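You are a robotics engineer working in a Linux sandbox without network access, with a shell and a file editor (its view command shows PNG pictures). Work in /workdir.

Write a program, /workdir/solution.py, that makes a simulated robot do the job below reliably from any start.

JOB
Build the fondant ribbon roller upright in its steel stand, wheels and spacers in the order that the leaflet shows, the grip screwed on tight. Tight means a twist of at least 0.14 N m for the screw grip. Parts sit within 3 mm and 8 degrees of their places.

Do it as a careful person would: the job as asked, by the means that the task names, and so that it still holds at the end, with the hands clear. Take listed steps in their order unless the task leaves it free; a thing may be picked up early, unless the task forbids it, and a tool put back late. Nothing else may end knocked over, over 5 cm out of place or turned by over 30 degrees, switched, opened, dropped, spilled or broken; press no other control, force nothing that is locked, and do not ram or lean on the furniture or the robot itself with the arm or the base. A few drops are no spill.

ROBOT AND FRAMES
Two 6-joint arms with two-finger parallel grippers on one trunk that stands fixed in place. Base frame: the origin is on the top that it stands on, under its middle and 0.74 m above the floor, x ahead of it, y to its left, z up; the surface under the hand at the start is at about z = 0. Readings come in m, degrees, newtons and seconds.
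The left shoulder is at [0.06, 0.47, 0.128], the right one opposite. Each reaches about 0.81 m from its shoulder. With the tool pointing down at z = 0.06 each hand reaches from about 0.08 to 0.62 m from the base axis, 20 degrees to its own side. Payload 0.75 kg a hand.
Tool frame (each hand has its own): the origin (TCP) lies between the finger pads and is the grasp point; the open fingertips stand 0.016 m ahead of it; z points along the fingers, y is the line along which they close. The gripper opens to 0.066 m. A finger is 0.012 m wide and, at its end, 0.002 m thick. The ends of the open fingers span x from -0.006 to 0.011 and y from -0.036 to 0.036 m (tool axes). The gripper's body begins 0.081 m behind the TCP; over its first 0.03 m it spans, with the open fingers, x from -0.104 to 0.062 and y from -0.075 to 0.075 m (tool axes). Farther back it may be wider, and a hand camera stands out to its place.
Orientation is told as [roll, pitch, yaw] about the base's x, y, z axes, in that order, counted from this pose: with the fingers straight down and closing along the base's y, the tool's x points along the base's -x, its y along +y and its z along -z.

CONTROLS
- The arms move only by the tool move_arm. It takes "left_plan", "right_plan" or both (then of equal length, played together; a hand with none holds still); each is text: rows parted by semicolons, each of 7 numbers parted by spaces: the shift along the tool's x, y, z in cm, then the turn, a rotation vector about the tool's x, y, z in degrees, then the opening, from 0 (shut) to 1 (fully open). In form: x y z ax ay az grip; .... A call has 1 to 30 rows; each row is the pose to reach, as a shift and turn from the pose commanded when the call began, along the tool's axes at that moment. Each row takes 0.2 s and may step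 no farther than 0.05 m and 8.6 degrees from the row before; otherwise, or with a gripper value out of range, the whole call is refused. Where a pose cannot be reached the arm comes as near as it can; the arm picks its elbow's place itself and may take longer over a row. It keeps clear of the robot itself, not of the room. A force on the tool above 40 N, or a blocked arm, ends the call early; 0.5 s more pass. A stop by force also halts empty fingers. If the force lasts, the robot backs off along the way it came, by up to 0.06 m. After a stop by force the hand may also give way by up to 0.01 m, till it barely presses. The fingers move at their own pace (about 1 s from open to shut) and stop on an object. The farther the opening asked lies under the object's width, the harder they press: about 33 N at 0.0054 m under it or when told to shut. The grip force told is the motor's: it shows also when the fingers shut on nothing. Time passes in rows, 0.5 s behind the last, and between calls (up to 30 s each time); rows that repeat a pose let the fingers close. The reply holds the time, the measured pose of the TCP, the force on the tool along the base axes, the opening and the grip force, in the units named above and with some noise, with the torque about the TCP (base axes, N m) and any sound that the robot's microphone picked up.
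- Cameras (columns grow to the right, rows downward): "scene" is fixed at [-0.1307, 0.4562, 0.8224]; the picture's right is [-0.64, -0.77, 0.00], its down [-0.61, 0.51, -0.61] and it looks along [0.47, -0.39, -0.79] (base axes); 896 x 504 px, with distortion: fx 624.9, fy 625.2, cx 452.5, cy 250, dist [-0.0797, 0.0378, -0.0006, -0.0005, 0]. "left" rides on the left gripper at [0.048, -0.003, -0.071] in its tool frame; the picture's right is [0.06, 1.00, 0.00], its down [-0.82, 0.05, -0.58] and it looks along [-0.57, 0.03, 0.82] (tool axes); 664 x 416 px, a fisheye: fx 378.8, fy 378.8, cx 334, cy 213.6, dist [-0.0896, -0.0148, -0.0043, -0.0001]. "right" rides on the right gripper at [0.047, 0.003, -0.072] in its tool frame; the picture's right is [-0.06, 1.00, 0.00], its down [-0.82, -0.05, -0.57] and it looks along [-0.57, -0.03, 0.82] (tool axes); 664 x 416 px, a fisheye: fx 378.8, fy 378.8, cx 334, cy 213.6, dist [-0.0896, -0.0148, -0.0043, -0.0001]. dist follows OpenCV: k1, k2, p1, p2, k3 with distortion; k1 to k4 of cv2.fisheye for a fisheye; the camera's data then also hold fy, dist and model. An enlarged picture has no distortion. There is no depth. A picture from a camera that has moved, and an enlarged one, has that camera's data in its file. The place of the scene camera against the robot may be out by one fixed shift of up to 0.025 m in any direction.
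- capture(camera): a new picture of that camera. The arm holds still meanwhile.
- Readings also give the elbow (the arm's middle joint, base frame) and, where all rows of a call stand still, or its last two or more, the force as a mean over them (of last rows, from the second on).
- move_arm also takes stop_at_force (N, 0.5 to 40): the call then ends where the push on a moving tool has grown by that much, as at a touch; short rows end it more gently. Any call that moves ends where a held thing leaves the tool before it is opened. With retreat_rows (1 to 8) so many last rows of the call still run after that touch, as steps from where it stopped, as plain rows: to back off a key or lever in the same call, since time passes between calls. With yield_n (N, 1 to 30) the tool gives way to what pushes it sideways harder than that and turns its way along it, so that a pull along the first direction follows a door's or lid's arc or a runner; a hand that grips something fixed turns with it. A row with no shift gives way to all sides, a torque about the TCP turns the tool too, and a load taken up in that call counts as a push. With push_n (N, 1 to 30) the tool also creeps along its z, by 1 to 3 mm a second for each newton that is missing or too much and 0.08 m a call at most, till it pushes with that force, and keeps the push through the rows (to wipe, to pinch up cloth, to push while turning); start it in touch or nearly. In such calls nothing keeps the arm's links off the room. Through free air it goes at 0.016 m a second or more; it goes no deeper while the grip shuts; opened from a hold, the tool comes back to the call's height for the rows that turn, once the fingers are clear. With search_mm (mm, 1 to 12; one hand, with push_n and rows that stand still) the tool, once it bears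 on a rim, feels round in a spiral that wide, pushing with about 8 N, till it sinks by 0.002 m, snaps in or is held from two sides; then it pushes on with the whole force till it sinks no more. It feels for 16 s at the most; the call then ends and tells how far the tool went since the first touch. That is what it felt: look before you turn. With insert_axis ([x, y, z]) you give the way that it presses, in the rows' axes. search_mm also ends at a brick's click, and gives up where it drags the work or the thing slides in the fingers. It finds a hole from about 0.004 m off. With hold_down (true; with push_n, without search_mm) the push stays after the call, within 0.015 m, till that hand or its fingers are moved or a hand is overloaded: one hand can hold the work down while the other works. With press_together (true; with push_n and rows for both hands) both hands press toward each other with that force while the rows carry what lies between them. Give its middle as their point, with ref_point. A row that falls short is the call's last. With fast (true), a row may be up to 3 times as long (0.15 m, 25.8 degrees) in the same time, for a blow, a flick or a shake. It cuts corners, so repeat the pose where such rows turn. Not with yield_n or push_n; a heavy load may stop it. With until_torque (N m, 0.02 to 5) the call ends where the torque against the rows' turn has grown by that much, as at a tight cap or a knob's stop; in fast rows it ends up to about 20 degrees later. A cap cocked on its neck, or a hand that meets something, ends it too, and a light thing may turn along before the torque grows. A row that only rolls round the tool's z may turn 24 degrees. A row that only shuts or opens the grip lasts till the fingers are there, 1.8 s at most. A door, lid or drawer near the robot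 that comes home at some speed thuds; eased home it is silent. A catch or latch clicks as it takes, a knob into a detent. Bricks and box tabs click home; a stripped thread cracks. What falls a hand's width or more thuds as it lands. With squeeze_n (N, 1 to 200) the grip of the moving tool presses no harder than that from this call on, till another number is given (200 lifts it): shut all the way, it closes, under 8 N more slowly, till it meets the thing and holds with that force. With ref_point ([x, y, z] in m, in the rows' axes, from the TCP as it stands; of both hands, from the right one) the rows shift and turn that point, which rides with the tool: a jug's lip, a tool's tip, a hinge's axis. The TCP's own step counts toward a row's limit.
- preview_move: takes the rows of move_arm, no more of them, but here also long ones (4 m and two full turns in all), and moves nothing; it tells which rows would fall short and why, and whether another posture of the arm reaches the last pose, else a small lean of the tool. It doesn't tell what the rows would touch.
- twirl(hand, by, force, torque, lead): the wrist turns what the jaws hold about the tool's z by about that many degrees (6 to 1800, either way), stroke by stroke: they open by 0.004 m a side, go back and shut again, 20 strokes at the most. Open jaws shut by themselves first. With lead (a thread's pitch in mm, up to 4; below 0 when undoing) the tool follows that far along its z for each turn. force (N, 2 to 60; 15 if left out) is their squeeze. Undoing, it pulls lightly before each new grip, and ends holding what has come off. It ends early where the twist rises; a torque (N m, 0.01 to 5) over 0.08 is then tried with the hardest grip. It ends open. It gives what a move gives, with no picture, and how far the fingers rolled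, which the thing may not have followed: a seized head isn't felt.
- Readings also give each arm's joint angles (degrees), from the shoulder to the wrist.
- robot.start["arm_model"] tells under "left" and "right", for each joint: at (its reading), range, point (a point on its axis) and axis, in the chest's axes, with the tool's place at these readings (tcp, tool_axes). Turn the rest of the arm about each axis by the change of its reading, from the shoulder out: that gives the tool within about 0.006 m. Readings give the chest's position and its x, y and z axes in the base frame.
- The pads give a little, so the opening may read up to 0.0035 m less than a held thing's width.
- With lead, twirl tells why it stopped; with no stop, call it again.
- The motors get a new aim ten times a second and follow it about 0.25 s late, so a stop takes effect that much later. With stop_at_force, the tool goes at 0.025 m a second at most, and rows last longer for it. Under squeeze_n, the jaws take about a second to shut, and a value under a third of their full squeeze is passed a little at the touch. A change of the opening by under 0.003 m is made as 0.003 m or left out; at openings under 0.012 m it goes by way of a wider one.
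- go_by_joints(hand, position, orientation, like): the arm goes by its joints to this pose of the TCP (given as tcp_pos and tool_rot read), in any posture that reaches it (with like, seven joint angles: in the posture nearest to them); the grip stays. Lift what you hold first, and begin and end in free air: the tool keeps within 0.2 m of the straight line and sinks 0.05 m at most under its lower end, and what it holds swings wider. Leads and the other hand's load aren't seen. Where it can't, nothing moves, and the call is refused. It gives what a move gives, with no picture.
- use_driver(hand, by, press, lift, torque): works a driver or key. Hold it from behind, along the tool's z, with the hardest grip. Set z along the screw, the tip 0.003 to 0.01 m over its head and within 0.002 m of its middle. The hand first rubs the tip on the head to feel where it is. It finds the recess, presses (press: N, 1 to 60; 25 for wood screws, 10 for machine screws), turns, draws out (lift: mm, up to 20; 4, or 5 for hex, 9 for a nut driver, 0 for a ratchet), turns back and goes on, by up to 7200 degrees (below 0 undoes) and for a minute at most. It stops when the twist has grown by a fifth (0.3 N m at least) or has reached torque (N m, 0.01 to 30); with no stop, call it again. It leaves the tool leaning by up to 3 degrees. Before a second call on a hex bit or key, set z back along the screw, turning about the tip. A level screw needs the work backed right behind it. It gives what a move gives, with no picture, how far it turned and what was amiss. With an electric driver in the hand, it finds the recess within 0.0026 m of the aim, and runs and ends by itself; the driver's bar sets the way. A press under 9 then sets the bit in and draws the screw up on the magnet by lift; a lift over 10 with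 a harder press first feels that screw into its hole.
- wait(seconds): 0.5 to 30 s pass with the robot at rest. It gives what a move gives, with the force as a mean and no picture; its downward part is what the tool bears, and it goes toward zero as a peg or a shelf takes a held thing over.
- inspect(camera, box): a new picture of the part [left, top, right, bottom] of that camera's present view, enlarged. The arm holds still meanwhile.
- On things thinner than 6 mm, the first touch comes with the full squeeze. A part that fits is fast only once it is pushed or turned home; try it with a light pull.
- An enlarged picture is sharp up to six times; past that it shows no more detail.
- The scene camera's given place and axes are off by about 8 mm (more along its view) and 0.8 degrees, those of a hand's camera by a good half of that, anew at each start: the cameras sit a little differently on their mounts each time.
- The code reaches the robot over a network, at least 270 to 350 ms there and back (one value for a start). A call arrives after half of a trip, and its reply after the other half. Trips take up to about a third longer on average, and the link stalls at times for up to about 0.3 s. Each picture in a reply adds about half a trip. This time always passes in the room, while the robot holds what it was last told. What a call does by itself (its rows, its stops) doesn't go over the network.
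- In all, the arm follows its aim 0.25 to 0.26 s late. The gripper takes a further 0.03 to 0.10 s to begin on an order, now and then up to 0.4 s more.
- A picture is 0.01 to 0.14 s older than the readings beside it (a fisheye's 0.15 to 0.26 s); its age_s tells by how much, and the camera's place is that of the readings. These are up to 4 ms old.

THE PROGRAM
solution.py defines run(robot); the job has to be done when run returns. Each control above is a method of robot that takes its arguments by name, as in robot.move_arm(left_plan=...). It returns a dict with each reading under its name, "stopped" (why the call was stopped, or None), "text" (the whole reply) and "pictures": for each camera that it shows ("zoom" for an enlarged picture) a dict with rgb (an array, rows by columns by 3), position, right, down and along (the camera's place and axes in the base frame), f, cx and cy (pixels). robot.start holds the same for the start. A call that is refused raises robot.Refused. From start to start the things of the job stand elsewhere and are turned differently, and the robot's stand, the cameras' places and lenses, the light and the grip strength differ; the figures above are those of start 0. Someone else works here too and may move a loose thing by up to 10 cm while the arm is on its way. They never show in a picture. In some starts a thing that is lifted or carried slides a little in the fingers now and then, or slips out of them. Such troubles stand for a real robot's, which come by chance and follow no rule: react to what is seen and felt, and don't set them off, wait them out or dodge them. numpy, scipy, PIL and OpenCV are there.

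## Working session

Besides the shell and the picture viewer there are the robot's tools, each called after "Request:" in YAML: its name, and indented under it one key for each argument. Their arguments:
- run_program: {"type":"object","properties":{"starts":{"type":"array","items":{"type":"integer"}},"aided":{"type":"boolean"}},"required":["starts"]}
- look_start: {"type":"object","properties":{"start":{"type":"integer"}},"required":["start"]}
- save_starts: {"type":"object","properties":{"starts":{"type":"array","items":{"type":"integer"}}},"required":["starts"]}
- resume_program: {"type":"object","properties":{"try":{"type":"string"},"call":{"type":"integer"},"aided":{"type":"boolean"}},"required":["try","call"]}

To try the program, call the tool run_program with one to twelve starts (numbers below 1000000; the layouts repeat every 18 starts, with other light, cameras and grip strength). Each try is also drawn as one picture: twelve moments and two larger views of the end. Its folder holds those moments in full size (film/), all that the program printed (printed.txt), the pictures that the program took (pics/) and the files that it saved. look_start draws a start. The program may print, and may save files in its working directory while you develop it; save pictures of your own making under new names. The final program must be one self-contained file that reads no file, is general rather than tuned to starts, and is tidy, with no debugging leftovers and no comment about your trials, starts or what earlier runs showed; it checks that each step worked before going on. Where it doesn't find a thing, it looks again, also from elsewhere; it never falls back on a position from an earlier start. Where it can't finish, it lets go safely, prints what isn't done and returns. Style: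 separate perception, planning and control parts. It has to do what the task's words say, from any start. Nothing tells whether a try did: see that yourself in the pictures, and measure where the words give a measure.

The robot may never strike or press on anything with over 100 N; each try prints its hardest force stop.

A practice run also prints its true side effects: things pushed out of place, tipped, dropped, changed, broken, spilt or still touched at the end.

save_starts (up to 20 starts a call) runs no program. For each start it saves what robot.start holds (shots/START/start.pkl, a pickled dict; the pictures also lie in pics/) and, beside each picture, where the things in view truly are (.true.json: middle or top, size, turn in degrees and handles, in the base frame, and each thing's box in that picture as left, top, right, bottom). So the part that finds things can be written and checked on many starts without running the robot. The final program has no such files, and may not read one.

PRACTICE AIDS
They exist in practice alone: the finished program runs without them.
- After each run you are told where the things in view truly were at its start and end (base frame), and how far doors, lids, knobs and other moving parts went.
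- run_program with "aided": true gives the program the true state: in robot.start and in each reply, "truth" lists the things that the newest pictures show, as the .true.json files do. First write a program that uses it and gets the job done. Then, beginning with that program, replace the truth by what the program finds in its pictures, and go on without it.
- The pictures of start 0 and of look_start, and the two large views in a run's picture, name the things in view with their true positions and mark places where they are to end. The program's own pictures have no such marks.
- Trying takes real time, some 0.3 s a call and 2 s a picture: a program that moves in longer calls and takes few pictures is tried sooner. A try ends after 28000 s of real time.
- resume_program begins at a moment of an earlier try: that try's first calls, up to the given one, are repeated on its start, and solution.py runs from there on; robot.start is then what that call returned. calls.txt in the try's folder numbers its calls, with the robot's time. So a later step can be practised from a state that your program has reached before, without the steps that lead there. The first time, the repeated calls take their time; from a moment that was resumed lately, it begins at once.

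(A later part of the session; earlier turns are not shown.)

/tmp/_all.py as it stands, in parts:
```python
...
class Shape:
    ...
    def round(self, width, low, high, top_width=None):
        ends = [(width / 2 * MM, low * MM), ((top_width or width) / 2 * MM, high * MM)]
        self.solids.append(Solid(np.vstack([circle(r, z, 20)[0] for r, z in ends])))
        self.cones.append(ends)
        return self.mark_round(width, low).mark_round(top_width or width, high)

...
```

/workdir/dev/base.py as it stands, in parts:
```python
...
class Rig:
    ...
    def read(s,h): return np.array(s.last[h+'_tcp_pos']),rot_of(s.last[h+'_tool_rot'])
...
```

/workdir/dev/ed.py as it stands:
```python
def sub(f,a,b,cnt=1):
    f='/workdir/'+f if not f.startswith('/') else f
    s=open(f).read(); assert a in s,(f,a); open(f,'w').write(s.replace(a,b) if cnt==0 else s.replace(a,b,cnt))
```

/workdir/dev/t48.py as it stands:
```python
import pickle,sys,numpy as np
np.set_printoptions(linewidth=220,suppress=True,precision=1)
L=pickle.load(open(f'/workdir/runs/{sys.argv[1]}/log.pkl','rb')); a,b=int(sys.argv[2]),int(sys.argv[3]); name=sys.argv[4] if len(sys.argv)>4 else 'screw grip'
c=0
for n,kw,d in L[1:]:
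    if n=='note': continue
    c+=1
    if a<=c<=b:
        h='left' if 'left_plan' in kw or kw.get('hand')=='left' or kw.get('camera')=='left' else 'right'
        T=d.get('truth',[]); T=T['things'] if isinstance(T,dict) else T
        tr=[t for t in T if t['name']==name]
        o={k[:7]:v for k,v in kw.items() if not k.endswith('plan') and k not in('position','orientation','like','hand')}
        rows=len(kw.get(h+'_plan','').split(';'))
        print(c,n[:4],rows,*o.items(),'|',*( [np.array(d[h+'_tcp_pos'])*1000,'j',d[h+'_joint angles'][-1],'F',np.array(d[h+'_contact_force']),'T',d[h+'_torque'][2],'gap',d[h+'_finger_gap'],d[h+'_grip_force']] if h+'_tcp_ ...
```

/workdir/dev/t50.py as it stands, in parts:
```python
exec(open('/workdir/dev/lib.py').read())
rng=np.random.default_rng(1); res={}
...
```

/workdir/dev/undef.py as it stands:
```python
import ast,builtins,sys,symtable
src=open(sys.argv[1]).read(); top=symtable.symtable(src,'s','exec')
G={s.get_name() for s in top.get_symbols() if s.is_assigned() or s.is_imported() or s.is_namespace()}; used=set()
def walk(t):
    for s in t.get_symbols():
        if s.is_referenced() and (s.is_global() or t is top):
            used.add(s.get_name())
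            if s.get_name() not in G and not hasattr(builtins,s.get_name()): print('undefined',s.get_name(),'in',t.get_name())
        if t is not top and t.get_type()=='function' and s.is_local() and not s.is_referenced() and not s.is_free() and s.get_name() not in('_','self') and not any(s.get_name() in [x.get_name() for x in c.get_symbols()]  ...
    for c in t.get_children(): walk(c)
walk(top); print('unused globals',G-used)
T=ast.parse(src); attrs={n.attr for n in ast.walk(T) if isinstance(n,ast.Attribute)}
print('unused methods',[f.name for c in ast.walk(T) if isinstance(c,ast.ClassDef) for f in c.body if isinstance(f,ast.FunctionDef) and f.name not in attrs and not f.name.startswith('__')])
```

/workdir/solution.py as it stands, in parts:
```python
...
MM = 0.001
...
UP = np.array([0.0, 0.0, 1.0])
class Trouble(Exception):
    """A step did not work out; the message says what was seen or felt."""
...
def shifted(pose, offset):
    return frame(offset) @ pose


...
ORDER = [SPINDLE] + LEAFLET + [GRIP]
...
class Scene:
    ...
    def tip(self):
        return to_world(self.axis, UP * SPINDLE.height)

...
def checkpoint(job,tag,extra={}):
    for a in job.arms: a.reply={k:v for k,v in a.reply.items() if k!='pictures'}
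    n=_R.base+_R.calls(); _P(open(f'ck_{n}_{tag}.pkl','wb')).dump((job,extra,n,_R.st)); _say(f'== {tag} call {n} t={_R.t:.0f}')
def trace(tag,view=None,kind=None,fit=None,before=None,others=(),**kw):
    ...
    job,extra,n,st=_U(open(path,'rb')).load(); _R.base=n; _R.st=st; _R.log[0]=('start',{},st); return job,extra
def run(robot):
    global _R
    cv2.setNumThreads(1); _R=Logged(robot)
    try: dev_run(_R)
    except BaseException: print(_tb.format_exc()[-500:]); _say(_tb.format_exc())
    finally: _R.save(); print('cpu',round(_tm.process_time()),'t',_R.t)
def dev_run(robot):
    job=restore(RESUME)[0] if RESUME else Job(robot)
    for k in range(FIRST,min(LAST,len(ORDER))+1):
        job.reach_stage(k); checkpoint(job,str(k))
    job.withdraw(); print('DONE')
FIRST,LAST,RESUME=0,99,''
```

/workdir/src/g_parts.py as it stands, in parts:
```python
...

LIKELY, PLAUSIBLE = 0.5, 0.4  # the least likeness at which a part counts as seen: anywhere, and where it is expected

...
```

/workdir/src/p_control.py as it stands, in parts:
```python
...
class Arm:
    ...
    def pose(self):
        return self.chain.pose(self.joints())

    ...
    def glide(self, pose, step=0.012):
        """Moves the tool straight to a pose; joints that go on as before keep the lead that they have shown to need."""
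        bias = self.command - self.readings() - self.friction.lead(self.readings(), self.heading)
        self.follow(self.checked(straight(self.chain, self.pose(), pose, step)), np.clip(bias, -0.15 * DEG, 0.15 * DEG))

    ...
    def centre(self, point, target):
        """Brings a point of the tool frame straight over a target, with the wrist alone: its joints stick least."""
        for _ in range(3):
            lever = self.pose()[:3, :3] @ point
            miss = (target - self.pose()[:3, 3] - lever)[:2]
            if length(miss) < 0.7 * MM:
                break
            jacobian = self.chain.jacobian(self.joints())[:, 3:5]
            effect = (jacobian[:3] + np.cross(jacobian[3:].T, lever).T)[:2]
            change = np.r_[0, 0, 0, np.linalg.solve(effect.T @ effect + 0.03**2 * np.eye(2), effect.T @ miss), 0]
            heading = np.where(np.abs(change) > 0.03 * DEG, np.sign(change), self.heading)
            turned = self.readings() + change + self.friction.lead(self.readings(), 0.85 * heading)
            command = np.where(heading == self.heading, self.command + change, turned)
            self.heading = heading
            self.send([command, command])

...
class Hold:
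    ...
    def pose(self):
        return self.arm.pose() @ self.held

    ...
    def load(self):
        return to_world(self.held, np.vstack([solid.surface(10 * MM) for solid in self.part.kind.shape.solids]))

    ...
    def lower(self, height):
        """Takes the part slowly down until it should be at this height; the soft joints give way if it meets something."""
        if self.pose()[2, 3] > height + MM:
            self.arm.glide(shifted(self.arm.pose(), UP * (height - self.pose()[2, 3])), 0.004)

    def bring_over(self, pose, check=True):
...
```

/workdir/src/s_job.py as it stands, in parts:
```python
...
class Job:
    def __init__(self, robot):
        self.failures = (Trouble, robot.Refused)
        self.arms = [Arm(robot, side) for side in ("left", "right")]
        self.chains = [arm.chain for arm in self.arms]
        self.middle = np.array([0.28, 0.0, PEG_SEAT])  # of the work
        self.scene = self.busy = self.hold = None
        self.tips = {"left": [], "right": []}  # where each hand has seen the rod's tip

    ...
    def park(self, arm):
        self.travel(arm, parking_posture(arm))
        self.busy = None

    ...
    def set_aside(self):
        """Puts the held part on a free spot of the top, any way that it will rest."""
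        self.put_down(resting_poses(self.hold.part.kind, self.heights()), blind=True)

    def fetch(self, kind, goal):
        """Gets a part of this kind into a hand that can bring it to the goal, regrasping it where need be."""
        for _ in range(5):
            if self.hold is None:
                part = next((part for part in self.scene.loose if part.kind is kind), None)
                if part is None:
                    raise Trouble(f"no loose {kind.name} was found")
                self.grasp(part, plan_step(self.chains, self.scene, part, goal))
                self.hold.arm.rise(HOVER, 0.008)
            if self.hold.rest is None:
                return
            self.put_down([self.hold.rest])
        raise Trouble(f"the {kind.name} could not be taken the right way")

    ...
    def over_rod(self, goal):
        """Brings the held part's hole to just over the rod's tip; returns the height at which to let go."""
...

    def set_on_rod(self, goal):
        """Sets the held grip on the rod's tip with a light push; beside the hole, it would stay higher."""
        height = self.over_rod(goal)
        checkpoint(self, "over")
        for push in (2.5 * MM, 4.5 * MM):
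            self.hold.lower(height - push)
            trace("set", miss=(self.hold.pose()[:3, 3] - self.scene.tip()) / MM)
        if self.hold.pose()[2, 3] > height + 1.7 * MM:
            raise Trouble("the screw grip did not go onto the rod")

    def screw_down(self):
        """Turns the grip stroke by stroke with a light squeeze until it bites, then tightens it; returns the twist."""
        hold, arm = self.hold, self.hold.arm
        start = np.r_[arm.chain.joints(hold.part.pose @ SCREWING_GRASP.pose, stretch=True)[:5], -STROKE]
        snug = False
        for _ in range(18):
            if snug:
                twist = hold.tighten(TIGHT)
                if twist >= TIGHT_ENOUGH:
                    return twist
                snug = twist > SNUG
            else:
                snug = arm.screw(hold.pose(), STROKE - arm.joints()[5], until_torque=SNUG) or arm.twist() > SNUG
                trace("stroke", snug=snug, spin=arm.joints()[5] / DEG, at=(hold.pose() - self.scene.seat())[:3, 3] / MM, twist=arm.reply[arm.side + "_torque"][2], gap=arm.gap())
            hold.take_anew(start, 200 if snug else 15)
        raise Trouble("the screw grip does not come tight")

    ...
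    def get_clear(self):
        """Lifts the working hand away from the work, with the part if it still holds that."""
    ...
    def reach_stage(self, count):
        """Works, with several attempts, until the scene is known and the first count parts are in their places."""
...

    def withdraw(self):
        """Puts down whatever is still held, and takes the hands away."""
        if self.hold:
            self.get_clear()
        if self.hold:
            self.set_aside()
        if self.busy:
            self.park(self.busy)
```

```bash
cd /workdir; export OMP_NUM_THREADS=1 OPENBLAS_NUM_THREADS=1; python dev/t42.py 015; grep -h " over " runs/015_*/trace.txt | python -c "
import sys,re,numpy as np
M=np.array([re.search(r'miss=\[(.*?)\]',l)[1].split() for l in sys.stdin],float); d=np.hypot(M[:,0],M[:,1]); print(len(d),np.sort(d)[::-1][:15].round(1))"; grep -H "lk 0\.[0-4]" runs/01[0125]_*/trace.txt | grep -v " tip \| shank " | cut -c6-150; python dev/t48.py 015_start75 171 180 "medium spacer" | cut -c1-160
```

```text
72 187 stitch true [-1. -2.] believed [-1.2 -0.7 -0.6] tilt 1  tip #42 c185  lk 0.46 sup 0.46/47 moved [-1.5 -1.2  0. ] [0. 0. 0.] d
75 113 edge w true [ 1. -2.] believed [ 0.1 -0.3 -0.5] tilt 1  tip #18 c111  lk 0.31 sup 0.31/47 moved [ 2.  -0.9  0. ] [0. 0. 0.] d
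75 173 medium true [-1. -3.] believed [ 1.3 -2.3  1.7] tilt 0  tip #36 c171  lk 0.18 sup 0.18/47 moved [-0.9 -0.7  0. ] [0. 0. 0.] d
75 184 medium true [ 1. -2.] believed [-0.4 -0.4 -2.6] tilt 1  tip #40 c182  lk 0.34 sup 0.34/47 moved [ 1.3 -0.4  0. ] [0. 0. 0.] d
80 104 washer true [2. 1.] believed [0.3 0.8 1.4] tilt 0  tip #14 c102  lk 0.23 sup 0.23/37 moved [ 0.9 -1.1  0. ] [0. 0. 0.] d
80 329 washer true [1. 1.] believed [-0.5 -0.7  1.8] tilt 0  tip #74 c327  lk 0.37 sup 0.37/46 moved [ 0.2 -0.1  0. ] [0. 0. 0.] d
81 90 washer true [ 1. -2.] believed [-0.1 -0.5  0.6] tilt 0  tip #12 c88  lk 0.28 sup 0.28/47 moved [2.4 1.1 0. ] [0. 0. 0.] drop=
81 131 narrow true [ 1. -2.] believed [-0.2 -1.2 -3.4] tilt 1  tip #24 c129  lk 0.34 sup 0.34/47 moved [2.5 0.9 0. ] [0. 0. 0.] drop
81 153 stitch true [ 1. -2.] believed [ 0.1 -0.8 -3.1] tilt 1  tip #30 c151  lk 0.44 sup 0.44/47 moved [2.3 1.2 0. ] [0. 0. 0.] drop
81 257 wide s true [ 2. -1.] believed [-0.3 -0.3 -2.2] tilt 1  tip #60 c255  lk 0.35 sup 0.35/46 moved [2.8 1.  0. ] [0. 0. 0.] drop
84 281 wide s true [ 2. -1.] believed [ 1.  -0.6  0.9] tilt 0  tip #62 c279  lk 0.39 sup 0.39/47 moved [-1.5 -0.7  0. ] [0. 0. 0.] d
84 328 washer true [2. 1.] believed [ 0.3  0.  -3.1] tilt 0  tip #74 c326  lk 0.47 sup 0.47/47 moved [-1.8 -0.5  0. ] [0. 0. 0.] d
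85 134 edge w true [-1. -3.] believed [-0.1 -2.2  2.3] tilt 0  tip #20 c132  lk 0.54 sup 0.54/46 moved [ 0.3 -1.2  0. ] [0. 0. 0.] d
88 229 narrow true [-2.  2.] believed [-0.4  0.4  0.1] tilt 0  tip #48 c227  lk 0.14 sup 0.14/46 moved [-1.   3.6  0. ] [0. 0. 0.] d
122
[[1.   1.11 0.5  0.9 ]
 [1.41 1.54 0.67 1.8 ]
 [2.21 1.77 0.92 3.08]
 [2.24 2.18 1.36 3.8 ]
 [3.16 2.4  2.64 6.3 ]]
010_start42/trace.txt: stand #4 c69 stand lk 0.00 sup 0.00/0 moved [0. 0. 0.] [ 0.  0. -0.] 
010_start42/trace.txt: built #7 c79 spindl lk 0.00 sup 0.70/68 moved [-0.5 -1.3  1. ] [ 0.  0. -0.] 
010_start42/trace.txt: take #76 c353 screw  lk 0.36 sup 0.22/107 moved [-4.5 -3.6 -0. ] [ 0.1  0.1 -0.9] arm=left tilt=51.0 rest=True
010_start43/trace.txt: built #37 c173 medium lk 0.44 sup 0.72/52 moved [ 0.1 -0.4 -1.2] [0. 0. 0.] 
010_start43/trace.txt: built #55 c291 edge w lk 0.39 sup 0.21/111 moved [-0.3 -0.1  0.9] [0. 0. 0.] 
010_start46/trace.txt: built #37 c172 medium lk 0.44 sup 0.68/57 moved [-0.8 -0.4 -1. ] [0. 0. 0.] 
010_start51/trace.txt: take #42 c244 medium lk 0.36 sup 0.27/84 moved [ 1.5 -0.   0. ] [-1.4 -0.6 -0. ] arm=left tilt=1.5416 rest=False
010_start51/trace.txt: take #43 c298 medium lk 0.35 sup 0.26/84 moved [1.6 0.4 0. ] [ 0.  0. -0.] arm=left tilt=0.0 rest=False
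010_start51/trace.txt: take #44 c352 medium lk 0.32 sup 0.24/85 moved [1.6 0.  0. ] [ 0.  0. -0.] arm=left tilt=0.0 rest=False
010_start51/trace.txt: take #45 c406 medium lk 0.37 sup 0.28/84 moved [1.8 0.1 0. ] [ 0.  0. -0.] arm=left tilt=0.0 rest=False
010_start51/trace.txt: take #46 c460 medium lk 0.36 sup 0.27/85 moved [1.7 0.1 0. ] [ 0.  0. -0.] arm=left tilt=0.0 rest=False
010_start53/trace.txt: hand #22 c116 washer lk 0.45 sup 0.51/51 moved [ 0.2 -0.  -0.3] [ 0.1  0.1 -0. ] 
010_start53/trace.txt: hand #26 c126 washer lk 0.34 sup 0.53/50 moved [ 0.1 -0.  -0.1] [ 0.   0.1 -0. ] 
010_start53/trace.txt: hand #30 c135 washer lk 0.29 sup 0.51/50 moved [ 0.1  0.  -0.1] [ 0.1  0.3 -0. ] 
012_start56/trace.txt: take #83 c432 screw  lk 0.31 sup 0.17/111 moved [ 2.6 -1.5 -0.1] [0.1 1.  3. ] arm=left tilt=45.8906 rest=True
012_start56/trace.txt: take #84 c487 screw  lk 0.42 sup 0.23/123 moved [-0.3 -2.6  0.1] [0.  0.1 4.1] arm=left tilt=30.5479 rest=True
012_start56/trace.txt: hand #85 c500 screw  lk 0.34 sup 0.19/118 moved [0.3 0.4 5.6] [-3.3 -3.2 -0. ] 
012_start56/trace.txt: hand #86 c504 screw  lk 0.44 sup 0.24/118 moved [-1.9  5.5  0.9] [4.5 1.2 0.1] 
012_start57/trace.txt: built #32 c160 narrow lk 0.00 sup 0.13/40 moved [ 0.3  1.4 -0.4] [ 0.  0. -0.] 
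012_start57/trace.txt: hand #58 c360 narrow lk 0.16 sup 0.14/59 moved [-1.2  2.7 -1.6] [0.5 0.1 0.1] 
012_start57/trace.txt: hand #59 c363 narrow lk 0.25 sup 0.19/54 moved [-4.3  6.3  4.2] [12.2  7.7 -0.1] 
012_start57/trace.txt: hand #60 c366 narrow lk 0.25 sup 0.19/54 moved [-4.5  6.3  4.3] [12.2  8.  -0.1] 
012_start66/trace.txt: hand #55 c256 edge w lk 0.48 sup 0.25/105 moved [ 1.2 -0.8  2.3] [-0.3 -0.9  0.1] 
012_start67/trace.txt: built #32 c156 edge w lk 0.39 sup 0.21/95 moved [-1.3  0.3  1.9] [0. 0. 0.] 
012_start67/trace.txt: take #65 c308 stitch lk 0.12 sup 0.06/187 moved [-4. -2.  0.] [0. 0. 0.] arm=left tilt=10.0 rest=False
012_start67/trace.txt: take #66 c362 stitch lk 0.18 sup 0.08/190 moved [-1.7 -0.7  0. ] [0. 0. 0.] arm=left tilt=10.0 rest=False
012_start67/trace.txt: take #67 c416 stitch lk 0.15 sup 0.07/190 moved [-0.1  0.9  0. ] [0. 0. 0.] arm=left tilt=10.0 rest=False
012_start67/trace.txt: take #68 c470 stitch lk 0.15 sup 0.08/187 moved [-3.5 -2.8  0. ] [0. 0. 0.] arm=left tilt=10.0 rest=False
012_start68/trace.txt: take #87 c433 screw  lk 0.49 sup 0.27/166 moved [-0.9 -0.9  0. ] [ 0.  0. -0.] arm=left tilt=0.0 rest=False
015_start84/trace.txt: built #23 c138 edge w lk 0.42 sup 0.22/119 moved [-0.5 -1.1  2.2] [0. 0. 0.] 
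015_start84/trace.txt: hand #73 c326 washer lk 0.46 sup 0.35/72 moved [ 0.7 -0.8 -0.4] [ 2.  -1.9  0. ] 
015_start84/trace.txt: take #82 c368 screw  lk 0.48 sup 0.26/164 moved [-2.1 -2.4  0. ] [0. 0. 0.] arm=right tilt=0.0 rest=False
015_start88/trace.txt: take #28 c154 stitch lk 0.46 sup 0.19/195 moved [-0.2 -0.2  0. ] [0. 0. 0.] arm=left tilt=0.0 rest=False
171 capt 1 ('camera', 'left') | (0.186, -45.0) ['left'] 
172 move 4 | [349.   69.9 185. ] j 5.3 F [ 11.6 -14.2   5.1] T -0.03 gap 0.0266 21.2 (0.177, -45.0) [] 
173 capt 1 ('camera', 'left') | (0.177, -45.0) ['left'] 
174 move 3 | [348.3  69.1 183.5] j 5.3 F [  9.  -11.3   3.7] T -0.02 gap 0.0266 21.0 (0.175, -45.0) [] 
175 move 2 | [346.8  69.6 181.4] j 5.3 F [  9.  -11.6   2. ] T -0.01 gap 0.0266 21.0 (0.173, -45.0) [] 
176 move 2 | [346.7  69.6 181.6] j 5.3 F [ 1.4 -2.2 -1.8] T -0.04 gap 0.0266 20.8 (0.173, -45.0) [] 
177 move 2 | [348.8  67.1 181.9] j 5.4 F [ 10.7 -12.5   4.4] T -0.04 gap 0.0266 20.7 (0.174, -45.0) [] 
178 move 6 | [349.3  67.  175.4] j 5.4 F [  9.4 -11.6  10.2] T -0.04 gap 0.0266 21.3 (0.167, -45.0) [] 
179 capt 1 ('camera', 'left') | (0.167, -45.0) ['left'] 
180 move 6 | [349.8  67.8 211.6] j 5.6 F [-9.3 13.5 -7.2] T -0.02 gap 0.0266 21.0 (0.204, -44.0) [] Traceback (most recent call last):
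  File "<string>", line 3, in <module>
    M=np.array([re.search(r'miss=\[(.*?)\]',l)[1].split() for l in sys.stdin],float); d=np.hypot(M[:,0],M[:,1]); print(len(d),np.sort(d)[::-1][:15].round(1))
                ~~~~~~~~~~~~~~~~~~~~~~~~~~~~~~^^^
TypeError: 'NoneType' object is not subscriptable
```

```bash
cd /workdir; sed -n 1,95p src/d_view.py; cat src/e_rings.py src/f_calib.py src/h_clutter.py
```

```text
# ----------------------------------------------------------------------------
# Perception: pictures, and fitting shapes to their edges
# ----------------------------------------------------------------------------


def picture_pose(picture):
    """The camera's pose as the robot reads it."""
    u, _, vt = np.linalg.svd(np.array([picture["right"], picture["down"], picture["along"]], float).T)
    return frame(picture["position"], u @ vt)


def white_balance(rgb):
    """Gains for red, green and blue that make the brighter half of a picture grey."""
    pixels = rgb[::3, ::3, :3].reshape(-1, 3) + 1.0
    bright = pixels[pixels.mean(1) >= np.median(pixels.mean(1))]
    return np.clip(np.median(bright / bright.mean(1, keepdims=True), 0), 0.85, 1.15)**-0.85


class View:
    """A picture of a hand's fisheye camera; its pose follows the arm's calibration."""

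    PINHOLE = [1 / 3, 2 / 15, 17 / 315, 62 / 2835]  # the tangent's series: an enlarged picture as a fisheye's

    def __init__(self, picture, calibration, gap):
        self.rgb = np.uint8(np.minimum(picture["rgb"][..., :3] * calibration.gains + 0.5, 255))
        self.focal = np.array([picture["f"], picture.get("fy", picture["f"])], float)
        self.centre = np.array([picture["cx"], picture["cy"]], float)
        self.bending = np.r_[np.array(picture.get("dist", self.PINHOLE)[:4], float)[::-1], 1.0]
        self.calibration = calibration
        self.joints = calibration.read_chain.joints(picture_pose(picture) @ inverse(calibration.mount), stretch=True)
        self.fingers, self.last_tint = finger_solids(gap), {}
        self.place()

    def place(self):
        self.tool = self.calibration.tool(self.joints)
        self.pose = self.tool @ self.calibration.true_mount
        self.eye = self.pose[:3, 3]

    def lens(self, local):
        """Pixels of points given in the camera's own frame."""
        across = np.maximum(np.hypot(local[..., 0], local[..., 1]), 1e-9)
        angle = np.minimum(np.arctan2(across, local[..., 2]), 1.3)
        return local[..., :2] * (angle * np.polyval(self.bending, angle**2) / across)[..., None] * self.focal + self.centre

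    def project(self, points):
        return self.lens(to_local(self.pose, points))

    def rays(self, pixels):
        plane = (np.asarray(pixels, float) - self.centre) / self.focal
        bent = angle = np.maximum(length(plane), 1e-9)
        for _ in range(12):
            angle = np.minimum(bent / np.polyval(self.bending, angle**2), 1.3)
        local = np.concatenate([plane * (np.sin(angle) / bent)[..., None], np.cos(angle)[..., None]], -1)
        return local @ self.pose[:3, :3].T

    def at_height(self, pixels, z):
        rays = self.rays(pixels)
        return self.eye + rays * ((z - self.eye[2]) / rays[..., 2])[..., None]

    def sample(self, image, points, how=cv2.INTER_LINEAR):
        """Values of an image of this view at a two-dimensional array of points."""
        pixels = self.project(points).astype(np.float32)
        return cv2.remap(image, pixels[..., 0], pixels[..., 1], how)

    def sees(self, points, margin=1.5 * MM):
        """Whether points lie in the picture and clear of the hand's own fingers."""
        pixels = self.project(points)
        seen = np.all((pixels > 3) & (pixels < np.array(self.rgb.shape[1::-1]) - 4), axis=-1)
        for solid in self.fingers:
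            seen &= ~solid.hides(to_local(self.tool, points), to_local(self.tool, self.eye), margin)
        return seen

    def shows(self, points, shape, pose, others):
        """Whether points on a shape are in sight, past the fingers, the shape itself and other (shape, pose) pairs."""
        seen = self.sees(points)
        for other, place, margin in [(shape, pose, -0.15 * MM)] + [(*other, 1.5 * MM) for other in others]:
            for solid in other.solids:
                seen &= ~solid.hides(to_local(place, points), to_local(place, self.eye), margin)
        return seen

    def tinted(self, hue):
        if hue not in self.last_tint:
            self.last_tint = {hue: tint(self.rgb, hue, darkest=0.08)}
        return self.last_tint[hue]

    def without_shading(self):
        """This view with only the edges between colours left: a shiny thing's highlights and shadows drop out."""
        view = copy.copy(self)
        view.log_image = 2 * (self.log_image - self.log_image.mean(-1, keepdims=True))
        return view

    def log_image(self):
        return cv2.GaussianBlur(np.log(self.rgb.astype(np.float32) + 25), (0, 0), 0.6)

# ----------------------------------------------------------------------------
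# Perception: finding the rings
# ----------------------------------------------------------------------------

WORK_AREA = np.array([[-0.15, -0.55], [0.70, 0.55]])  # corners of the part of the top that is searched


def level_grid(low, high, z, step):
    x, y = np.meshgrid(np.arange(low[0], high[0], step), np.arange(low[1], high[1], step), indexing="ij")
    return np.stack([x, y, np.full_like(x, z)], -1)


def peaks(score, apart, least):
    """Indices of the local maxima of a map, best first."""
    found = np.argwhere((score == ndimage.maximum_filter(score, apart)) & (score > least))
    return [tuple(index) for index in found[np.argsort(-score[tuple(found.T)])]]


def band_mean(image, inner, outer, twist=None):
    """Mean over a ring-shaped band (radii in pixels) round each pixel, weighted by twist(2 x bearing)."""
    span = np.arange(-int(outer) - 1, int(outer) + 2)
    radius = np.hypot(span[:, None], span)
    band = np.clip(radius - inner + 0.5, 0, 1) * np.clip(outer - radius + 0.5, 0, 1)
    weight = 1 if twist is None else twist(2 * np.arctan2(span, span[:, None]))
    return cv2.filter2D(image, -1, (band * weight / band.sum()).astype(np.float32))


class PlanView:
    """A view redrawn as if from straight above, one pixel a millimetre, true at one height."""

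    def __init__(self, view, z):
        radius = 1.2 * (view.eye[2] - z)
        low, high = (np.rint((np.clip(view.eye[:2] + reach, *WORK_AREA) - WORK_AREA[0]) / MM).astype(int) for reach in (-radius, radius))
        self.window = slice(low[0], high[0]), slice(low[1], high[1])
        self.points = level_grid(WORK_AREA[0] + low * MM, WORK_AREA[0] + (high - 0.5) * MM, z, MM)
        self.rgb = view.sample(view.rgb, self.points)
        self.valid = view.sample(view.clear_mask, self.points, cv2.INTER_NEAREST).astype(np.float32)
        self.valid *= length(self.points[..., :2] - view.eye[:2]) < radius
        image = cv2.GaussianBlur(np.log(self.rgb.astype(np.float32) + 25), (0, 0), 0.7)
        dx, dy = np.gradient(image, axis=(0, 1))
        xx, yy, xy = (dx * dx).mean(-1), (dy * dy).mean(-1), (dx * dy).mean(-1)
        self.lean = [self.valid * part / (xx + yy + 0.03**2) for part in (xx - yy, 2 * xy)]

    def roundness(self, radius):
        """How well edges run round each pixel at this radius in mm, up to 1."""
        return sum(band_mean(lean, radius - 1.2, radius + 1.2, twist) for lean, twist in zip(self.lean, (np.cos, np.sin)))


Sighting = namedtuple("Sighting", "kind pixel")  # pixel: where the middle of the ring's underside appears


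def spot_rings(view, seat):
    """The rings in a view that lie flat at about the height seat."""
    plan = PlanView(view, seat + 5 * MM)
    hole, guesses = plan.roundness(BORE / 2), []
    for kind in RINGS:
        radius = kind.width / 2 / MM * (view.eye[2] - seat - 5 * MM) / (view.eye[2] - seat - kind.height)
        colour = tint(plan.rgb, kind.hue) * plan.valid
        rim = plan.roundness(radius) if kind.hue is None else 1 - band_mean(colour, radius + 2, radius + 5)
        score = np.clip(hole, 0, 1) * np.clip(rim, 0, 1) * band_mean(colour, 9, radius - 3)**3
        for index in peaks(score, 21, 0.27):
            guesses.append((score[index], kind, view.at_height(view.project(plan.points[index]), seat + kind.height)))
    sightings, taken = [], []
    for _, kind, top in sorted(guesses, key=lambda guess: -guess[0])[:24]:
        if all(length(top - other) > 0.025 for other in taken):
            fit = fit_shape(kind.shape, frame(top - UP * kind.height), [view], freedom((1.5, 1.5, 0)))
            if fit.support > 0.3 and fit.count > 50:
                taken.append(top)
                sightings.append(Sighting(kind, view.project(fit.pose[:3, 3])))
    return sightings


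# ----------------------------------------------------------------------------
# Perception: where the hands truly are
# ----------------------------------------------------------------------------


class Calibration:
    """How one arm differs from its readings: joint offsets, a shift of its base, a shift and a turn of its camera."""

    SPREAD = np.r_[np.array([1, 0.7, 0.7, 3, 2, 2]) * DEG, np.array([5, 3, 3, 4, 4, 8]) * MM, [0.4 * DEG] * 3]

    def __init__(self, read_chain, read_pose, picture):
        self.read_chain, self.mount = read_chain, inverse(read_pose) @ picture_pose(picture)
        self.gains = white_balance(picture["rgb"])
        self.chain = Chain(read_chain.shoulder)
        self.set_errors(np.zeros(len(self.SPREAD)))

    def set_errors(self, errors):
        self.errors, self.offsets = errors, errors[:6]
        self.chain.shoulder = self.read_chain.shoulder + errors[6:9]
        self.true_mount = frame(errors[9:12]) @ self.mount @ frame(axes=rotation(errors[12:]))

    def tool(self, readings):
        """The tool's true pose at these joint readings."""
        return self.chain.pose(readings + self.offsets)


def spot_fingertips(views):
    """The pixels of the open fingertips' corners, from the mean of one camera's views."""
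    view = copy.copy(views[-1])
    view.log_image, view.fingers = np.mean([each.log_image for each in views], 0), []
    fit = fit_shape(open_finger_edges(), view.tool, [view], freedom((4, 4, 7), (0.4, 0.4, 0.4), view.tool[:3, :3]))
    return view.project(to_world(fit.pose, np.vstack(both_fingers(FINGERTIP, FULL_GAP)))) if fit.support > 0.6 else None


class Landmark:
    """A ring on its peg, with the views and pixels at which it was seen."""

    def __init__(self, kind, place):
        self.kind, self.place, self.seen = kind, place, []


class Surveyor:
    """Calibrates both arms and locates the rings, by making all sightings of rings and fingertips agree."""

    PIXEL_NOISE = 0.3

    def __init__(self, calibrations):
        self.calibrations, self.landmarks, self.views, self.fingertips = calibrations, [], [], {}

    def add(self, view):
        self.views.append(view)
        tips = spot_fingertips([each for each in self.views if each.calibration is view.calibration])
        first = view.calibration not in self.fingertips
        if tips is not None:
            self.fingertips[view.calibration] = (view, tips)
        if first:
            self.adjust()
        sightings = spot_rings(view, PEG_SEAT)
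        places = [view.at_height(sighting.pixel, PEG_SEAT) for sighting in sightings]
        shift = self.common_shift(sightings, places)
        for sighting, place in zip(sightings, places):
            landmark = self.nearest(sighting.kind, place + shift, 0.025)
            if landmark is None:
                landmark = Landmark(sighting.kind, place + shift)
                self.landmarks.append(landmark)
            landmark.seen.append((view, sighting.pixel))
        self.adjust()

    def nearest(self, kind, place, within):
        near = [mark for mark in self.landmarks if mark.kind is kind and length(mark.place - place) < within]
        return min(near, key=lambda mark: length(mark.place - place), default=None)

    def common_shift(self, sightings, places):
        """The shift that lays most of a view's rings onto known ones; a small one is preferred."""
        def agreement(shift):
            hits = sum(self.nearest(s.kind, place + shift, 0.015) is not None for s, place in zip(sightings, places))
            return hits - length(shift) / 0.06

        shifts = [mark.place - place for s, place in zip(sightings, places) for mark in self.landmarks if mark.kind is s.kind]
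        return max([np.zeros(3)] + shifts, key=agreement)

    def adjust(self):
        """Finds the arms' errors and the landmarks' places that explain the sightings best."""
        split = len(Calibration.SPREAD) * len(self.calibrations)
        groups = [[(k, view, pixel) for k, mark in enumerate(self.landmarks) for view, pixel in mark.seen
                   if view.calibration is calibration] for calibration in self.calibrations]
        groups = [(views[0], np.array(marks), np.array([view.joints for view in views]), np.array(pixels))
                  for marks, views, pixels in (zip(*group) for group in groups if group)]
        corners = np.vstack(both_fingers(FINGERTIP, FULL_GAP))

        def residuals(values):
            for calibration, share in zip(self.calibrations, np.split(values[:split], len(self.calibrations))):
                calibration.set_errors(share * Calibration.SPREAD)
            places = np.c_[values[split:].reshape(-1, 2) * MM, np.full(len(self.landmarks), PEG_SEAT)]
            misses = [view.lens(to_local(view.calibration.true_mount, corners)) - tips for view, tips in self.fingertips.values()]
            for view, marks, joints, pixels in groups:
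                cameras = view.calibration.tool(joints) @ view.calibration.true_mount
                misses.append(view.lens(np.einsum("ni,nij->nj", places[marks] - cameras[:, :3, 3], cameras[:, :3, :3])) - pixels)
            misses = np.vstack(misses + [np.zeros((1, 2))]) / self.PIXEL_NOISE
            return np.r_[(misses / (1 + np.sum(misses**2, 1, keepdims=True) / 2)**0.25).ravel(), values[:split]]

        start = np.concatenate([c.errors / c.SPREAD for c in self.calibrations] + [mark.place[:2] / MM for mark in self.landmarks])
        values = least_squares(residuals, start, method="lm", max_nfev=30 * len(start), ftol=1e-5).x
        residuals(values)
        for mark, place in zip(self.landmarks, values[split:].reshape(-1, 2)):
            mark.place = np.r_[place * MM, PEG_SEAT]
        for view in self.views:
            view.place()

    def rings(self):
        """For each kind, as many of the best confirmed landmarks as the leaflet needs, or fewer."""
        def agreeing(mark):
            return sum(length(view.project(mark.place) - pixel) < 1.5 for view, pixel in mark.seen)

        marks = sorted((mark for mark in self.landmarks if agreeing(mark) >= 3), key=agreeing, reverse=True)
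        return [mark for kind in RINGS for mark in [mark for mark in marks if mark.kind is kind][:LEAFLET.count(kind)]]


# ----------------------------------------------------------------------------
# Perception: everything else on the top, as a cloud of points
# ----------------------------------------------------------------------------


class DepthMap:
    """Depths from two views that were taken a short sidestep apart."""

    FOCAL, HALF = 330.0, np.array([440, 260])

    def __init__(self, first, second):
        if np.dot(second.eye - first.eye, first.pose[:3, 0]) < 0:
            first, second = second, first
        right, base = unit(second.eye - first.eye), length(second.eye - first.eye)
        along = unit(np.cross(right, first.pose[:3, 1]))
        self.pose = frame(first.eye, np.c_[right, np.cross(along, right), along])
        columns, rows = np.meshgrid(*(np.arange(-half, half) / self.FOCAL for half in self.HALF))
        rays = np.stack([columns, rows, np.ones_like(rows)], -1) @ self.pose[:3, :3].T
        images = [view.sample(cv2.GaussianBlur(view.rgb, (0, 0), 0.8), view.eye + rays) for view in (first, second)]
        clear = [view.sample(view.clear_mask, view.eye + rays, cv2.INTER_NEAREST) > 0 for view in (first, second)]
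        matcher = cv2.StereoSGBM_create(0, 144, 5, P1=400, P2=2400, disp12MaxDiff=1, preFilterCap=31, uniquenessRatio=10,
                                        speckleWindowSize=80, speckleRange=1, mode=cv2.STEREO_SGBM_MODE_SGBM_3WAY)
        shift = matcher.compute(*(np.pad(image, ((0, 0), (144, 0), (0, 0))) for image in images))[:, 144:] / 16
        partner = np.clip(np.arange(shift.shape[1]) - np.rint(shift).astype(int), 0, shift.shape[1] - 1)
        grey = cv2.cvtColor(images[0], cv2.COLOR_RGB2GRAY).astype(np.float32)
        texture = cv2.blur(np.abs(cv2.Sobel(grey, -1, 1, 0)) / 8, (3, 3)) > 1.5 + 0.004 * grey
        good = clear[0] & np.take_along_axis(clear[1], partner, 1) & (shift > 15)
        self.depth = np.where(good, self.FOCAL * base / np.maximum(shift, 1), np.nan)
        self.points = (first.eye + rays * self.depth[..., None])[good & texture]

    def beyond(self, points):
        """How far the nearest surface seen round each point lies behind it; NaN where none was seen."""
        local = to_local(self.pose, points)
        pixels = np.rint(local[:, :2] / np.maximum(local[:, 2:], 1e-6) * self.FOCAL + self.HALF)
        inside = np.all((pixels >= 0) & (pixels < 2 * self.HALF), 1)
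        columns, rows = (pixels * inside[:, None]).astype(int).T
        nearest = cv2.erode(np.nan_to_num(self.depth, nan=9).astype(np.float32), np.ones((7, 7), np.uint8))[rows, columns]
        return np.where(inside & (nearest < 9), nearest - local[:, 2], np.nan)


def find_clutter(pairs):
    """Points above the top on which the depth maps agree, without those of the arms themselves."""
    maps = [DepthMap(*pair) for pair in pairs]
    points = np.vstack([each.points for each in maps])
    points = points[np.all((points > np.r_[WORK_AREA[0] - 0.1, 6 * MM]) & (points < np.r_[WORK_AREA[1] + 0.1, 0.26]), 1)]
    for shoulder in {tuple(view.calibration.read_chain.shoulder[:2]) for view, _ in pairs}:
        points = points[(length(points[:, :2] - shoulder) > 0.17) | (points[:, 2] < 0.12)]
    points = points[np.unique(np.floor(points / (4 * MM)), axis=0, return_index=True)[1]]
    gaps = np.array([each.beyond(points) for each in maps])
    agreeing, denying = (np.abs(gaps) < 0.012).sum(0), (gaps > 0.012).sum(0)
    points = points[(agreeing > denying) & ((agreeing > 1) | (points[:, 2] > 0.03))]
    return points[cKDTree(points).query_ball_point(points, 9 * MM, return_length=True) > 5]
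```

```bash
cd /workdir; cat > /tmp/e5.py <<'EOF'
import sys; sys.path.insert(0,'/workdir/dev')
from ed import sub
J='src/s_job.py'; P='src/p_control.py'; G='src/g_parts.py'
sub(P,'''        for _ in range(3):
            lever =''','''        for _ in range(5):
            lever =''')
sub(P,'''        if self.pose()[2, 3] > height + MM:
            self.arm.glide(shifted(self.arm.pose(), UP * (height - self.pose()[2, 3])), 0.004)
''','''        for tolerance in (MM, 2.5 * MM):
            if self.pose()[2, 3] > height + tolerance:
                self.arm.glide(shifted(self.arm.pose(), UP * (height - self.pose()[2, 3])), 0.004)
''')
s=open('/workdir/'+J).read(); a=s.index('    def set_on_rod'); b=s.index('    def screw_down')
s=s[:a]+'''    def set_on_rod(self, goal):
        """Sets the held grip on the rod with a light push; if the hole has missed, it stays above the tip."""
        hold, height = self.hold, self.over_rod(goal)
        checkpoint(self, "over")
        hold.lower(height - 4 * MM)
        trace("set", miss=(hold.pose()[:3, 3] - self.scene.tip()) / MM)
        allowance = (0.7 + 0.5 * hold.setbacks) * MM  # the same result again points to an error in the arm's own height
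        if hold.pose()[2, 3] > self.scene.tip()[2] + allowance:
            raise Trouble("the screw grip did not go onto the rod")

'''+s[b:]
a=s.index('    def withdraw')
s=s[:a]+'''    def withdraw(self):
        """Puts down whatever is still held, and takes the hands away."""
        for attempt in range(3):
            try:
                if self.hold or attempt:
                    self.get_clear()
                if self.hold:
                    self.set_aside()
                if self.busy:
                    self.park(self.busy)
                return
            except self.failures as trouble:
                print(f"Withdrawing: {trouble}.")

    def undone(self):
        """The names of the parts that are not in their places."""
        return [kind.name for kind in ORDER[len(self.scene.built) if self.scene else 0:]]
'''
open('/workdir/'+J,'w').write(s)
sub(J,'self.failures = (Trouble, robot.Refused)','self.failures = (Trouble, robot.Refused, ValueError)  # the last: a picture or a plan with nothing usable in it')
sub(G,'LIKELY, PLAUSIBLE = 0.5, 0.4 ','LIKELY, PLAUSIBLE = 0.5, 0.36 ')
open('/workdir/src/z_run.py','w').write('''

def run(robot):
    job = Job(robot)
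    try:
        for count in range(len(ORDER) + 1):
            job.reach_stage(count)
    except Trouble as trouble:
        print(f"Giving up: {trouble}.")
    finally:
        job.withdraw()
        print(f"Not in place: {', '.join(job.undone())}." if job.undone() else "The roller is built.")
''')
open('/workdir/dev/final.py','w').write('''import glob,re
s=''.join(open(f).read() for f in sorted(glob.glob('/workdir/src/[a-z]_*.py')))
s=re.sub(r'(?m)^ *(trace|checkpoint)\\(.*\\n','',s)
s=re.sub(r'\\n{4,}','\\n\\n\\n',s)
open('/workdir/solution.py','w').write(s)
''')
EOF
python /tmp/e5.py; python dev/final.py; python -m py_compile solution.py; python dev/undef.py solution.py; grep -n "trace\|checkpoint\|open(" solution.py; wc solution.py; awk 'length>130' solution.py | wc -l;  awk 'length>120' solution.py | wc -l
python - <<'EOF'
import glob,pickle,numpy as np,cv2,json
ims=[]
for run in sorted(glob.glob('/workdir/runs/015_*')):
    L=pickle.load(open(run+'/log.pkl','rb')); fs=[f for f in sorted(glob.glob(run+'/pics/*.png'),key=lambda f:int(f.split('/')[-1].split('_')[0])) if '/000_' not in f]
    best=None; k=0
    for n,kw,d in L[1:]:
        if n in('capture','inspect'):
            f=fs[k]; k+=1; T=d.get('truth',[]); T=T['things'] if isinstance(T,dict) else T
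            for t in T:
                if t['name']=='roller leaflet' and n=='capture':
                    p=d['pictures'][kw['camera']]; v=np.array(t['centre'])-p['position']; c=v@np.array(p['along'])/np.linalg.norm(v)
                    sc=c/np.linalg.norm(v)*(v[0]/np.linalg.norm(v))
                    if best is None or sc>best[0]: best=(sc,f,t.get('box'))
    print(run[-2:],best)
    if best: ims.append(cv2.resize(cv2.imread(best[1]),(531,333)))
while len(ims)%3: ims.append(ims[0]*0)
cv2.imwrite('/tmp/o.png',np.vstack([np.hstack(ims[i:i+3]) for i in range(0,len(ims),3)]))
EOF
```

```text
unused local corners in mark_square
unused local points in distance
unused local shift in freedom
unused local turn in freedom
unused local axes in freedom
unused local pivot in freedom
unused local shape in __init__
unused local pose in __init__
unused local others in __init__
unused local .0 in genexpr
unused local .0 in genexpr
unused local blur in scores
unused local near in scores
unused local .0 in genexpr
unused local .0 in genexpr
unused local others in colour_share
unused local points in colour_share
unused local normals in colour_share
unused local .0 in genexpr
unused local .0 in genexpr
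unused local .0 in genexpr
unused local kind in nearest
unused local within in nearest
unused local .0 in genexpr
unused local .0 in genexpr
unused local marks in rings
unused local .0 in genexpr
unused local .0 in genexpr
unused local weight in square_outline
unused local .0 in genexpr
unused local .0 in genexpr
unused local .0 in genexpr
unused local .0 in genexpr
unused local values in areas
unused local .0 in genexpr
unused local .0 in genexpr
unused local known in fits_by_colour
unused local .0 in genexpr
unused local .0 in genexpr
unused local known in fits_by_hole
unused local .0 in genexpr
unused local .0 in genexpr
unused local .0 in genexpr
unused local .0 in genexpr
unused local others in accept
unused local .0 in genexpr
unused local part in shapes_near
unused local .0 in genexpr
unused local .0 in genexpr
unused local .0 in genexpr
unused local .0 in genexpr
unused local .0 in genexpr
unused local smear in without_specks
unused local without in heights
unused local heights in cost_table
unused local grasps in cost_table
unused local spun in cost_table
unused local chain in cost_table
unused local lean in resting_poses
unused local height in resting_poses
unused local axis in resting_poses
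unused local wanted in sweep
unused local .0 in genexpr
unused local .0 in genexpr
unused local .0 in genexpr
unused local .0 in genexpr
unused local .0 in genexpr
unused local arm in genexpr
unused local miss in grasp
unused local .0 in genexpr
unused globals {'yaw', 'run'}
unused methods []
  2125  13086 107741 solution.py
12
69
72 (np.float64(2.0750823405641907), '/workdir/runs/015_start72/pics/297_right.png', None)
74 (np.float64(2.6580970143221583), '/workdir/runs/015_start74/pics/349_left.png', None)
75 None
77 None
78 (np.float64(1.4692931507086908), '/workdir/runs/015_start78/pics/348_left.png', None)
80 (np.float64(2.025217799199896), '/workdir/runs/015_start80/pics/181_right.png', None)
81 (np.float64(1.8288512725409702), '/workdir/runs/015_start81/pics/072_left.png', None)
84 (np.float64(3.0528771394162417), '/workdir/runs/015_start84/pics/073_right.png', None)
85 (np.float64(2.16550908686065), '/workdir/runs/015_start85/pics/072_left.png', None)
88 (np.float64(1.1725598194470452), '/workdir/runs/015_start88/pics/126_right.png', None)
```

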